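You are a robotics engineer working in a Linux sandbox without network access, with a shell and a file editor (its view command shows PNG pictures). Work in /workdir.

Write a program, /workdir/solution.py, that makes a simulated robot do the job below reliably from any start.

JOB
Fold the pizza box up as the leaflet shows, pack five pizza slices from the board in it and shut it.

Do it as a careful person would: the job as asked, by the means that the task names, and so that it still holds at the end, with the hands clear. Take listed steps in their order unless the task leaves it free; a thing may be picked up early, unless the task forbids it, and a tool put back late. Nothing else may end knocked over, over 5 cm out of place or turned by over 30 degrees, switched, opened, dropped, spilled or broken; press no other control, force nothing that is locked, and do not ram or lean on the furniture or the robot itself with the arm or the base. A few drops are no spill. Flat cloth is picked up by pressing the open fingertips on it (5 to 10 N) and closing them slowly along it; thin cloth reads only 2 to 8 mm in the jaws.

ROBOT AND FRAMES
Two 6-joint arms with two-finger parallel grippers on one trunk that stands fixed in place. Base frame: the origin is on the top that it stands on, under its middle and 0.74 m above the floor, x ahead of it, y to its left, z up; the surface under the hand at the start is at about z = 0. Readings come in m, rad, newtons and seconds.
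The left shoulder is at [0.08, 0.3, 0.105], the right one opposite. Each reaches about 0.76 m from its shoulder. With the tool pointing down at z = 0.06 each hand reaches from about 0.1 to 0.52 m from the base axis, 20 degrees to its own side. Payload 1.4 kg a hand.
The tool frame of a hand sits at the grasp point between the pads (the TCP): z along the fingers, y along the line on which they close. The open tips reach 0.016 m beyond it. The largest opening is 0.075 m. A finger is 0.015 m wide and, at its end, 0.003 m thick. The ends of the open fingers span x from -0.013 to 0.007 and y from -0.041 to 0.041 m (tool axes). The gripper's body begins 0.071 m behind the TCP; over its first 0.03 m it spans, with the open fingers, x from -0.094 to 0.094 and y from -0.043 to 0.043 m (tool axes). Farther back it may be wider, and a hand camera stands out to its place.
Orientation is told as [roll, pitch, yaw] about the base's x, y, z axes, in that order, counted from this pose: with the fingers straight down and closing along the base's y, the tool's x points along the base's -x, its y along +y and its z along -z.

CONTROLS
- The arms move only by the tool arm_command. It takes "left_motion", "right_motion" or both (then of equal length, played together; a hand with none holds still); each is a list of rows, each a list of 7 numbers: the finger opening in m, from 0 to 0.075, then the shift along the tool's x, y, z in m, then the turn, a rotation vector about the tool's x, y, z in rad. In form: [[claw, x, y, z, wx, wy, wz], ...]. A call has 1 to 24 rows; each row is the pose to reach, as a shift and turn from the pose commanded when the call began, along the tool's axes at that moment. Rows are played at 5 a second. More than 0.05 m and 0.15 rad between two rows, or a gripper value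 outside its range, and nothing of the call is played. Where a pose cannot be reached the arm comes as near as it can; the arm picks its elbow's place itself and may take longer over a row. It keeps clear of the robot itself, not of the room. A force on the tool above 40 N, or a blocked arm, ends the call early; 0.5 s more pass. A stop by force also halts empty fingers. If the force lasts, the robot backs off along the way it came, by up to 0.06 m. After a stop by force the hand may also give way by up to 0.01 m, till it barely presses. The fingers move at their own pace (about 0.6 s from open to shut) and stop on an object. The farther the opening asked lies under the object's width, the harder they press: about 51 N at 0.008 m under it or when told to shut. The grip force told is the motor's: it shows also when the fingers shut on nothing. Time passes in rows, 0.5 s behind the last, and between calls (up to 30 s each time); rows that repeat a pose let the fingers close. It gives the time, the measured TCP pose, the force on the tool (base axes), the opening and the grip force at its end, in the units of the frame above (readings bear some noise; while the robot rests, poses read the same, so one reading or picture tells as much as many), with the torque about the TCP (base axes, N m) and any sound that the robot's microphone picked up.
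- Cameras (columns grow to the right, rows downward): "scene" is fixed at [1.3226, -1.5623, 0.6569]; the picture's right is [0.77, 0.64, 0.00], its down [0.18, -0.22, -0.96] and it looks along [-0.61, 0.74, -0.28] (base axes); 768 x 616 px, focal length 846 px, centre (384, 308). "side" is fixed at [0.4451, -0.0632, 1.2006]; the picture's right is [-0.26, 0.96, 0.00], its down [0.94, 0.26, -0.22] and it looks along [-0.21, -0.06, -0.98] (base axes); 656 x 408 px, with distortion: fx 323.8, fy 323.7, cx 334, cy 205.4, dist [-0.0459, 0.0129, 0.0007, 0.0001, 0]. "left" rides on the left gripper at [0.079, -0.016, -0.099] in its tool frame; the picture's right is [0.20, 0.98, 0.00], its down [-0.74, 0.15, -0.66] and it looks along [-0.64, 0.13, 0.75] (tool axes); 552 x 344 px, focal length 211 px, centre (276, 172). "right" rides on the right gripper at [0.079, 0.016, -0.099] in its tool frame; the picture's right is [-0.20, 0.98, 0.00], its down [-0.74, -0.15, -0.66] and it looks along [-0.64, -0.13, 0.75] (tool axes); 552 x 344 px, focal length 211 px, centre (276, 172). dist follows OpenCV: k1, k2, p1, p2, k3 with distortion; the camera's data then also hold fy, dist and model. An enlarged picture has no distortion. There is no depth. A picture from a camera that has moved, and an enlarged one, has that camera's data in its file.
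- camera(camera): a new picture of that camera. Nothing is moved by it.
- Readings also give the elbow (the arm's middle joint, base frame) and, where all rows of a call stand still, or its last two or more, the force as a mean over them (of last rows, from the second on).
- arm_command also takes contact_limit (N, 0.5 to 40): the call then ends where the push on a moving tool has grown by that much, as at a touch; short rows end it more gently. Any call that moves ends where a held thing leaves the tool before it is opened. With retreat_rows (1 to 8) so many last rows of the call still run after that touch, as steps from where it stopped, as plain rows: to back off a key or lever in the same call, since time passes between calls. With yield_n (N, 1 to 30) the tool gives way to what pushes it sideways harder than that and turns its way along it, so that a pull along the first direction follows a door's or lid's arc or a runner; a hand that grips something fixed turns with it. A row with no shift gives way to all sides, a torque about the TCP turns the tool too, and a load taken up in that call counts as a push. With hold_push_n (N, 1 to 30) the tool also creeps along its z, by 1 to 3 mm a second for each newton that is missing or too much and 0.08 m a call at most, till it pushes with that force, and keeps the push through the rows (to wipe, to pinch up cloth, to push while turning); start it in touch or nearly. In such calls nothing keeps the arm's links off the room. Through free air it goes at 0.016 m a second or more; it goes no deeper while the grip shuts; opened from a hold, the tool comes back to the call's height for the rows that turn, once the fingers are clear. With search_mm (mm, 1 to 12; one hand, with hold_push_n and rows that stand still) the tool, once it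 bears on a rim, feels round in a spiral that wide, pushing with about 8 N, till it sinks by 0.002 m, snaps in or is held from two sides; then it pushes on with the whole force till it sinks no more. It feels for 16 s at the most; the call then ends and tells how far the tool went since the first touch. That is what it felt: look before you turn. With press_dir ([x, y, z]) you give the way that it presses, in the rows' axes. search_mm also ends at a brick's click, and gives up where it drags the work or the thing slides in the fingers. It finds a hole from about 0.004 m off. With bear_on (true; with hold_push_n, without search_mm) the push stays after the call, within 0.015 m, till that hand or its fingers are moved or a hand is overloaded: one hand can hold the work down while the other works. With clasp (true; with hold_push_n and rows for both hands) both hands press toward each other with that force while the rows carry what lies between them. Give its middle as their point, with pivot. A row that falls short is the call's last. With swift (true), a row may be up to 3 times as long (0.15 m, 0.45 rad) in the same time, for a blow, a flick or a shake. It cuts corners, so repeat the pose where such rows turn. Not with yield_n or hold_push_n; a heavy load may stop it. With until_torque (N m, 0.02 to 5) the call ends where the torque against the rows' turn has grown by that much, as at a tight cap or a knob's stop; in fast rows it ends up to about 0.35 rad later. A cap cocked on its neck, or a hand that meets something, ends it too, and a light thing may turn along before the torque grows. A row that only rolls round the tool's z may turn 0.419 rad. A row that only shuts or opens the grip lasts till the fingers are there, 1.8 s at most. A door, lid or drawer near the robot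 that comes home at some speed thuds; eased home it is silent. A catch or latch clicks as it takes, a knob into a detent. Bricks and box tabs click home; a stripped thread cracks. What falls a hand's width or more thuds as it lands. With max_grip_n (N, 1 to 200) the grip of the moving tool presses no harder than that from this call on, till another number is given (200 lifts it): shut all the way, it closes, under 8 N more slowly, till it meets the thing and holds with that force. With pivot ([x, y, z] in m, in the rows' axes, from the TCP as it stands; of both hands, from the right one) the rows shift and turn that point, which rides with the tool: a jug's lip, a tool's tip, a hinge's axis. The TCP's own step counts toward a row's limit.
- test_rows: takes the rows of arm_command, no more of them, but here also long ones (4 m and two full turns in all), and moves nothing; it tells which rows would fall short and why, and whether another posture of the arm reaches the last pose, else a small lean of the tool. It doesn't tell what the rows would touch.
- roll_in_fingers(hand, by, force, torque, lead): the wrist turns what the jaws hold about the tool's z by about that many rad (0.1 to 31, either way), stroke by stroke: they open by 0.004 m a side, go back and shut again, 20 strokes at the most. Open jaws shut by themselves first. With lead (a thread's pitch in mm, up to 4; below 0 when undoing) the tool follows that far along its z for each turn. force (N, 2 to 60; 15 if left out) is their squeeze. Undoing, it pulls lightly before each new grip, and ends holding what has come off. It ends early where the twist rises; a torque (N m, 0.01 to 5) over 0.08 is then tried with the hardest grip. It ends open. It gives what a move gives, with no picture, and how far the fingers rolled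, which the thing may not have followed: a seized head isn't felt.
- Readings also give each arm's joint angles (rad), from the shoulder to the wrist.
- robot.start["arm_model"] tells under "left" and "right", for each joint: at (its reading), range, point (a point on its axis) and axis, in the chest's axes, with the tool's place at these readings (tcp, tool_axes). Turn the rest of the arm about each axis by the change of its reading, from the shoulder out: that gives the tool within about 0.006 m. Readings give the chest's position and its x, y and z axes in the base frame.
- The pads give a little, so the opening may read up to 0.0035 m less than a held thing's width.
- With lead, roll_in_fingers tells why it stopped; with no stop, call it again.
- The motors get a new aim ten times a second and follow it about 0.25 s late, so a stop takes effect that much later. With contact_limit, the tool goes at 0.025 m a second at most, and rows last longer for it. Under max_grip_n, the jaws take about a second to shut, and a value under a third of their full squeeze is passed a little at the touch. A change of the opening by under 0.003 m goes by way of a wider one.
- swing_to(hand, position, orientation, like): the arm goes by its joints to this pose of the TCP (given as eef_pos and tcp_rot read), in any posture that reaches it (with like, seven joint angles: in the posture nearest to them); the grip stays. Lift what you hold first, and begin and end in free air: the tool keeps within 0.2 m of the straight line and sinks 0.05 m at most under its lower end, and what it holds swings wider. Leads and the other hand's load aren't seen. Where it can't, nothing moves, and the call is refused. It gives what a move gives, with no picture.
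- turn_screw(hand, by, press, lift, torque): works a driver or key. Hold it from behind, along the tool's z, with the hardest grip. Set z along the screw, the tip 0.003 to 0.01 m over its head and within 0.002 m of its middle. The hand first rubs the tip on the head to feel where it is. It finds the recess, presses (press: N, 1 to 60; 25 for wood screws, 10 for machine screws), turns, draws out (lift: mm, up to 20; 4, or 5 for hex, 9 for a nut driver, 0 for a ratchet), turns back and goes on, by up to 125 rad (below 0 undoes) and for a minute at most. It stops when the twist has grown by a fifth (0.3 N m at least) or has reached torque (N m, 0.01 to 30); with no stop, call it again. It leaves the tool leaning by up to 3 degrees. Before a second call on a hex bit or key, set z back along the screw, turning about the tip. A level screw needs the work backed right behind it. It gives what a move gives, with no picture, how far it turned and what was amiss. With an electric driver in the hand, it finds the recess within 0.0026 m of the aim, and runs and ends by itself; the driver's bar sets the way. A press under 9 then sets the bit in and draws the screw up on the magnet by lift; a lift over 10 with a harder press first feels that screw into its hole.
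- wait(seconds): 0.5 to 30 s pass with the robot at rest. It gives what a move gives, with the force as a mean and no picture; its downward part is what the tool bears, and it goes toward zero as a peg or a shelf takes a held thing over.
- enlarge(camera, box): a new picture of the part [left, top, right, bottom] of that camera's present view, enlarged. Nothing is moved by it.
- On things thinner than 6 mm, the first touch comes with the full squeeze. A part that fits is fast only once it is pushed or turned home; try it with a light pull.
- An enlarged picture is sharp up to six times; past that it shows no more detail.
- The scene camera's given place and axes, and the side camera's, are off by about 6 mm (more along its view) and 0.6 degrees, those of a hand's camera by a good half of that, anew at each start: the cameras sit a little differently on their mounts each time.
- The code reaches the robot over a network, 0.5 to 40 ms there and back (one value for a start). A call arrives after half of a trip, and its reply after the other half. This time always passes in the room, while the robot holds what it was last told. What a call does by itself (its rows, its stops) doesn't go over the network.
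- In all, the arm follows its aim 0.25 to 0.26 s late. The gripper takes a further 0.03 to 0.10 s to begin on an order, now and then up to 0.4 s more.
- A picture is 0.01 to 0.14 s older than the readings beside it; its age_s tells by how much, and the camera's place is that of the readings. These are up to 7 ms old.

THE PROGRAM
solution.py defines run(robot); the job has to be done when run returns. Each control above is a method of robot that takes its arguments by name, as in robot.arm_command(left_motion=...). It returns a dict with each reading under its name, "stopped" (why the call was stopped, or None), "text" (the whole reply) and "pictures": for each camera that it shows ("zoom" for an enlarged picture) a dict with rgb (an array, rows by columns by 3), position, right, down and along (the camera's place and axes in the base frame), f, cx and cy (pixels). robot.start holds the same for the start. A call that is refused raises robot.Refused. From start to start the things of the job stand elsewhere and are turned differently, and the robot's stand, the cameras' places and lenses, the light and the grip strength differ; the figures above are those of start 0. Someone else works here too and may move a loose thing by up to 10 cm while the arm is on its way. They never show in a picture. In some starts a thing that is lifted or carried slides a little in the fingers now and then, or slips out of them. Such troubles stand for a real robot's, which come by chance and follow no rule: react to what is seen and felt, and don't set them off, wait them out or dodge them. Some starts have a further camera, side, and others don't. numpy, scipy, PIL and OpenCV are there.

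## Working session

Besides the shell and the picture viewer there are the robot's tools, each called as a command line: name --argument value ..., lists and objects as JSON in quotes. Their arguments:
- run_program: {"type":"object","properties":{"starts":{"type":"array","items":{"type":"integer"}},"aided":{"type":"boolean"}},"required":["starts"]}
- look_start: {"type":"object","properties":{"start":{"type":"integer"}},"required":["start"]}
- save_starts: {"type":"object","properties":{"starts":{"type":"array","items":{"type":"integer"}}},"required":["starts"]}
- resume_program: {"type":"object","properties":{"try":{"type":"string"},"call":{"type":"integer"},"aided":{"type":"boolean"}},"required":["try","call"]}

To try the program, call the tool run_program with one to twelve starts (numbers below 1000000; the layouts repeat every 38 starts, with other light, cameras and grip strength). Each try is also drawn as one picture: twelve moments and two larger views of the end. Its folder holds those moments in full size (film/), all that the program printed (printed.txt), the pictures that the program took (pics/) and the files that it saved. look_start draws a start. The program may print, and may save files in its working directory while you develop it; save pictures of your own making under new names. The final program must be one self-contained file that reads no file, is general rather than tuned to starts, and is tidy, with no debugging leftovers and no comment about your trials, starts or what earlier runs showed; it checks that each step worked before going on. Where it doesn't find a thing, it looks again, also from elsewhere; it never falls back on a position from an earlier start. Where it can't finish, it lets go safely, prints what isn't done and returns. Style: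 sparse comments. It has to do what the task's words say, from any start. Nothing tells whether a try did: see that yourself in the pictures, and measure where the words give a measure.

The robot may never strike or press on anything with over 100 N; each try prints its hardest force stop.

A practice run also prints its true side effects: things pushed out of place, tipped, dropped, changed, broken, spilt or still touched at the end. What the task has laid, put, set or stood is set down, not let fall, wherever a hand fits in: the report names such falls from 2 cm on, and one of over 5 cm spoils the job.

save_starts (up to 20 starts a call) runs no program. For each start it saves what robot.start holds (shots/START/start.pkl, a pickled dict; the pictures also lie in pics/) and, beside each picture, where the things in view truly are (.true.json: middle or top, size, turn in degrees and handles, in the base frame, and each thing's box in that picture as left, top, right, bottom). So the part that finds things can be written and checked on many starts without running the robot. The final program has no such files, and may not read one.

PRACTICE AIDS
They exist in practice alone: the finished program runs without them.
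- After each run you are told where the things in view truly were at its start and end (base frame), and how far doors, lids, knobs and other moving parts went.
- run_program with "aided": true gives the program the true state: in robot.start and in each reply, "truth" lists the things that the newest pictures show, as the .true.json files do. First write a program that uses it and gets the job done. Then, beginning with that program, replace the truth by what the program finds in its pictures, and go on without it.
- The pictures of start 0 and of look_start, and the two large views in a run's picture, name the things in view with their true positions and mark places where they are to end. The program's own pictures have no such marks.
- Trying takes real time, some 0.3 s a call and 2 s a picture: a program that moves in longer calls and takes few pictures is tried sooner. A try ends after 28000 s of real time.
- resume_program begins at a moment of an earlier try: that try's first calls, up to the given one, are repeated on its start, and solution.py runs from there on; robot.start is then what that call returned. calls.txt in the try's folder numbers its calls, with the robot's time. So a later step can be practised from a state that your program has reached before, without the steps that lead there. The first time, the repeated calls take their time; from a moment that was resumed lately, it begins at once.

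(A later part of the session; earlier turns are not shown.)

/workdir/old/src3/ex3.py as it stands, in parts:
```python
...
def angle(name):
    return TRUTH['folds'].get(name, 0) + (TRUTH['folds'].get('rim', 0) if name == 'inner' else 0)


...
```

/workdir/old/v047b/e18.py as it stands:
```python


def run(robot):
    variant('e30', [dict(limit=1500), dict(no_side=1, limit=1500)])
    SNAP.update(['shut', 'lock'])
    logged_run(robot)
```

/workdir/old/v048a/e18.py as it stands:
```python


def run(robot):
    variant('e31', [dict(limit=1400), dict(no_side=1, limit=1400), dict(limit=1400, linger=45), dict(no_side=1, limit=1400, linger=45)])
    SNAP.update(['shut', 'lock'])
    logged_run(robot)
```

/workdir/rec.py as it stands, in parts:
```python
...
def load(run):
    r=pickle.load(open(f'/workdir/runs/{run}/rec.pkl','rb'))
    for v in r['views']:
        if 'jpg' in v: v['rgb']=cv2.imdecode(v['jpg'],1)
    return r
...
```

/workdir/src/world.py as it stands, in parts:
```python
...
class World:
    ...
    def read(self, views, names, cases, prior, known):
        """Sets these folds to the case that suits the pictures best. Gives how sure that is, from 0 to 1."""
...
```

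```bash
cd /workdir && cat > sim2d.py <<'EOF'
"""Planar model of the lid's closing (my own approximation), vectorised over samples. Points are complex x+iz."""
import numpy as np
R=np.radians; D=np.degrees
def e(a): return np.exp(1j*a)
def dot(a,b): return (a*np.conj(b)).real
def lidpt(total,reach=0.112):
    return -0.079+0.0015j+0.0492*e(R(180-89))+reach*e(R(180-total))+0.0015*e(R(270-total))
WING=np.array([0.006,0.0078-0.0083j,0.0176-0.0195j,0.034-0.0324j,0.052-0.041j])
def run(script,rest,dzl=0,dzs=0,dxs=0,tilt=38,k=0.1,mu=1.0,mut=0.45,muc=0.5,W=3.3,speed=0.03,taper=6,lag=0.009):
    rest,dzl,dzs,dxs,tilt,k,mu,mut,W=[np.array(a,float) for a in np.broadcast_arrays(np.atleast_1d(rest),dzl,dzs,dxs,tilt,k,mu,mut,W)]
    n=len(rest); q=np.zeros((4,n)); q[1]=R(80); q[2]=R(60); q[3]=R(rest); v=0*q
    r=np.array([0*rest,0*rest+R(38),0*rest+R(26),R(rest)])
    I=np.array([0.15,1.5e-3,1.1e-3,8e-5])[:,None]; C=np.array([2,0.012,0.008,0.0012])[:,None]
    slip={}; dt=1e-3; K=1500; out=[]; anchor=np.zeros(n)
    P=lidpt(146)+0j; S=0.11+0.04j
    for (tot,s,fwd) in [(146,None,0)]+script:
        P1=P if tot is None else lidpt(tot)+fwd; S1=S if s is None else s
        N=int(max(abs(P1-P),abs(S1-S))/speed/dt)+1
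        for i in range(N+(150 if tot!=146 else 500)):
            u=min(1,(i+1)/N); p=P+(P1-P)*u+1j*(dzl+lag); f=S+(S1-S)*u+dxs+1j*dzs
            A=q[0]-0.079+0.0015j; a1=np.pi-q[1]; B=A+0.0492*e(a1); a2=a1-q[2]; Cc=B+0.148*e(a2); a3=a2-q[3]; T=Cc+0.041*e(a3)
            Q=np.zeros((4,n)); load=[W.copy()]
            def add(pt,F,level,onbox=False):
                if not onbox: Q[0]+=F.real; load[0]=load[0]-F.imag
                for j,H in zip((1,2,3),(A,B,Cc)):
                    if j<=level: Q[j]-=(np.conj(pt-H)*F).imag
            def contact(name,pt,nrm,pen,tang,level,m,onbox=False):
                # nrm: direction of the force on the card; tang: card's travel along i*nrm relative to the other body
                Fn=K*np.maximum(pen,0); old=slip.get(name,tang); Ft=np.clip(K*(old-tang),-m*Fn,m*Fn); slip[name]=tang+Ft/K
                F=Fn*nrm+Ft*1j*nrm; add(pt,F,level,onbox); return F
            l=(p-B)*e(-a2); Fp=contact('p',p,-1j*e(a2),(0.0015-l.imag)*(l.real<0.15),-l.real,2,mu)
            c=f+0.003*e(R(90-tilt)); l=(c-Cc)*e(-a3)
            contact('s',c-0.003j*e(a3),-1j*e(a3),(0.0045-l.imag)*(l.real<0.041)*(l.real>0)*(l.imag>-0.002),-l.real,3,mu)
            To=T+0.0015j*e(a3); up=e(R(90-tilt+taper)); l=(To-c)/up
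            contact('f',To,1j*up,(0.003-l.imag)*(l.real>0)*(l.imag>-0.003),-l.real,3,mu)
            d=To-c; near=(l.real<=0)&(((c-Cc)*e(-a3)).real>=0.041)
            contact('c',To,d/abs(d),(0.003-abs(d))*near,0.003*np.angle(d*e(-R(180))),3,mu)
            l=To-q[0]; top=0.0525-l.imag; face=l.real-0.0705; outer=0.0805-l.real
            ins=(top>0)&(face>0)&(outer>0)
            contact('t',To,1j+0*To,top*ins*(top<face),-l.real,3,muc,True)
            contact('w',To,-1+0*To,face*ins*(top>=face),-l.imag,3,muc,True)
            H=q[0]-0.0743+0.0474j; l=(H-B)*e(-a2)
            seg=np.clip(np.searchsorted(-WING.imag,-l.imag)-1,0,3); w0=WING[seg]; t=WING[seg+1]-w0; t/=abs(t); ll=(l-w0)/t
            Fh=contact('h',H,1j*t*e(a2),ll.imag*(l.imag<0)*(l.imag>-0.041),ll.real-np.array([0,-0.0085,-0.0234,-0.0443])[seg],2,muc,True)
            add(B+0.08*e(a2),-0.24j+0*To,2,True); add(Cc+0.02*e(a3),-0.05j+0*To,3,True)
            r[1:]=np.maximum(r[1:],0.59*(q[1:]-R(15))); r[3]=np.minimum(r[3],q[3]+R(35))
            Q[1:]-=k*(q[1:]-r[1:]); Q[1]-=3*np.maximum(0,q[1]-R(89))
            Ff=np.clip(3000*(anchor-q[0]),-mut*load[0],mut*load[0]); anchor=q[0]+Ff/3000; Q[0]+=Ff
            v+=(Q-C*v)/I*dt; q+=v*dt
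        P,S=P1,S1
        out.append(dict(x=q[0]*1e3,back=D(q[1]),lid=D(q[2]),flap=D(q[3]),F=abs(Fp),tip=(To-q[0])*1e3))
    return out[1:]
def S(*pts): return [(None,complex(*p),0) for p in pts]
OLD=[(159,None,0)]+S((0.108,0.09),(0.088,0.083),(0.074,0.074),(0.064,0.071),(0.056,0.07))+[(167,None,0)]
NEW=[(159,None,0)]+S((0.113,0.112),(0.088,0.107),(0.078,0.094),(0.069,0.086),(0.06,0.083))+[(163,None,0)]+S((0.061,0.07))+[(167,None,0)]
def show(out,idx,i):
    return ' | '.join(f"x{o['x'][i]:.0f} b{o['back'][i]:.0f} l{o['lid'][i]:.0f} f{o['flap'][i]:.0f}"+(f" F{o['F'][i]:.0f}" if o['F'][i]>5 else '') for o in [out[j] for j in idx])+f" tip {out[-1]['tip'][i].real:.0f},{out[-1]['tip'][i].imag:.0f}"
if __name__=='__main__':
    import itertools,time
    t=time.time()
    cases=list(itertools.product((0.06,0.1,0.16),(0.7,1.1),(64,79,92)))
    k,mu,rest=np.array(cases).T
    a=run(OLD,rest,k=k,mu=mu); b=run(NEW,rest,k=k,mu=mu)
    for i,c in enumerate(cases): print(c,'OLD',show(a,(0,5,6),i),'\n      NEW',show(b,(5,6,7,8),i))
    print(time.time()-t)
EOF
OMP_NUM_THREADS=1 python3 sim2d.py
```

```text
(0.06, 0.7, 64) OLD x2 b84 l71 f65 | x2 b84 l70 f106 | x-3 b84 l79 f106 tip 59,53 
      NEW x2 b83 l72 f100 | x1 b83 l75 f99 | x-0 b84 l80 f99 | x-0 b84 l80 f99 tip 64,52
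(0.06, 0.7, 79) OLD x2 b87 l87 f91 | x2 b87 l87 f91 | x2 b87 l87 f91 tip 71,26 
      NEW x2 b87 l87 f91 | x2 b87 l87 f91 | x2 b87 l87 f91 | x2 b87 l87 f91 tip 71,26
(0.06, 0.7, 92) OLD x4 b84 l70 f92 | x4 b84 l71 f115 | x3 b84 l78 f121 tip 48,56 
      NEW x4 b84 l71 f106 | x4 b84 l75 f108 | x3 b84 l79 f113 | x3 b84 l79 f113 tip 55,52
(0.06, 1.1, 64) OLD x2 b84 l71 f65 | x2 b84 l70 f107 | x-9 b85 l79 f94 tip 69,52 
      NEW x2 b83 l71 f101 | x1 b83 l75 f100 | x0 b83 l79 f101 | x0 b83 l79 f101 tip 63,53
(0.06, 1.1, 79) OLD x2 b87 l87 f91 | x2 b87 l87 f91 | x2 b87 l87 f91 tip 71,26 
      NEW x2 b87 l87 f91 | x2 b87 l87 f91 | x2 b87 l87 f91 | x2 b87 l87 f91 tip 71,26
(0.06, 1.1, 92) OLD x4 b85 l70 f92 | x4 b84 l71 f115 | x3 b84 l78 f122 tip 48,56 
      NEW x4 b84 l71 f106 | x4 b84 l74 f108 | x3 b84 l79 f113 | x3 b84 l79 f113 tip 55,53
(0.1, 0.7, 64) OLD x3 b84 l71 f64 | x3 b84 l70 f106 | x-14 b85 l80 f78 tip 79,54 
      NEW x2 b83 l72 f100 | x2 b83 l75 f98 | x-5 b84 l80 f89 | x-5 b84 l80 f88 tip 72,54
(0.1, 0.7, 79) OLD x7 b86 l67 f79 | x7 b83 l71 f116 | x6 b83 l78 f122 tip 47,58 
      NEW x6 b83 l72 f108 | x6 b83 l75 f109 | x2 b83 l79 f104 | x2 b83 l79 f104 tip 60,54
(0.1, 0.7, 92) OLD x4 b86 l69 f92 | x4 b84 l70 f115 | x4 b84 l78 f121 tip 49,57 
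      NEW x4 b84 l71 f107 | x4 b84 l74 f108 | x4 b84 l79 f111 | x4 b84 l79 f111 tip 56,53
(0.1, 1.1, 64) OLD x3 b85 l70 f64 | x3 b84 l70 f106 | x-12 b85 l79 f85 tip 75,53 
      NEW x2 b83 l72 f100 | x2 b83 l75 f99 | x-4 b84 l79 f90 | x-4 b84 l80 f89 tip 71,55
(0.1, 1.1, 79) OLD x6 b87 l66 f79 | x6 b83 l71 f115 | x6 b83 l77 f121 tip 48,59 
      NEW x6 b83 l71 f107 | x6 b83 l74 f108 | x3 b83 l78 f105 | x3 b83 l79 f106 tip 59,55
(0.1, 1.1, 92) OLD x4 b86 l68 f92 | x4 b85 l69 f115 | x4 b85 l77 f121 tip 49,58 
      NEW x4 b84 l70 f107 | x4 b84 l74 f108 | x4 b84 l79 f110 | x4 b84 l79 f110 tip 56,54
(0.16, 0.7, 64) OLD x5 b85 l69 f64 | x5 b84 l69 f107 F5 | x7 b87 l75 f66 tip 87,68 
      NEW x4 b82 l72 f101 | x4 b82 l75 f99 | x-8 b84 l80 f81 | x-8 b84 l80 f80 tip 77,56
(0.16, 0.7, 79) OLD x5 b85 l69 f79 | x4 b83 l71 f112 | x3 b84 l77 f115 F5 tip 52,58 
      NEW x4 b83 l72 f103 | x4 b83 l75 f103 | x-1 b83 l79 f97 | x-1 b83 l79 f97 tip 66,54
(0.16, 0.7, 92) OLD x6 b85 l69 f92 | x5 b84 l70 f114 | x5 b84 l77 f120 tip 49,58 
      NEW x5 b84 l70 f108 | x5 b83 l74 f109 | x4 b83 l79 f109 | x4 b83 l79 f109 tip 57,54
(0.16, 1.1, 64) OLD x5 b85 l69 f64 | x4 b84 l69 f106 F5 | x7 b86 l76 f66 tip 87,68 
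      NEW x4 b83 l72 f101 | x4 b83 l74 f100 F6 | x-9 b84 l79 f82 | x-9 b84 l80 f79 tip 78,57
(0.16, 1.1, 79) OLD x5 b85 l69 f79 | x4 b84 l71 f112 | x4 b84 l77 f116 F7 tip 52,59 
      NEW x4 b83 l71 f103 | x4 b83 l74 f103 | x-1 b83 l78 f98 | x-1 b83 l79 f98 tip 65,55
(0.16, 1.1, 92) OLD x5 b85 l69 f92 | x5 b84 l70 f115 | x5 b84 l77 f120 F5 tip 49,59 
      NEW x5 b84 l70 f108 | x5 b84 l73 f109 | x5 b83 l78 f109 | x5 b83 l79 f110 tip 56,55
6.629700660705566
```

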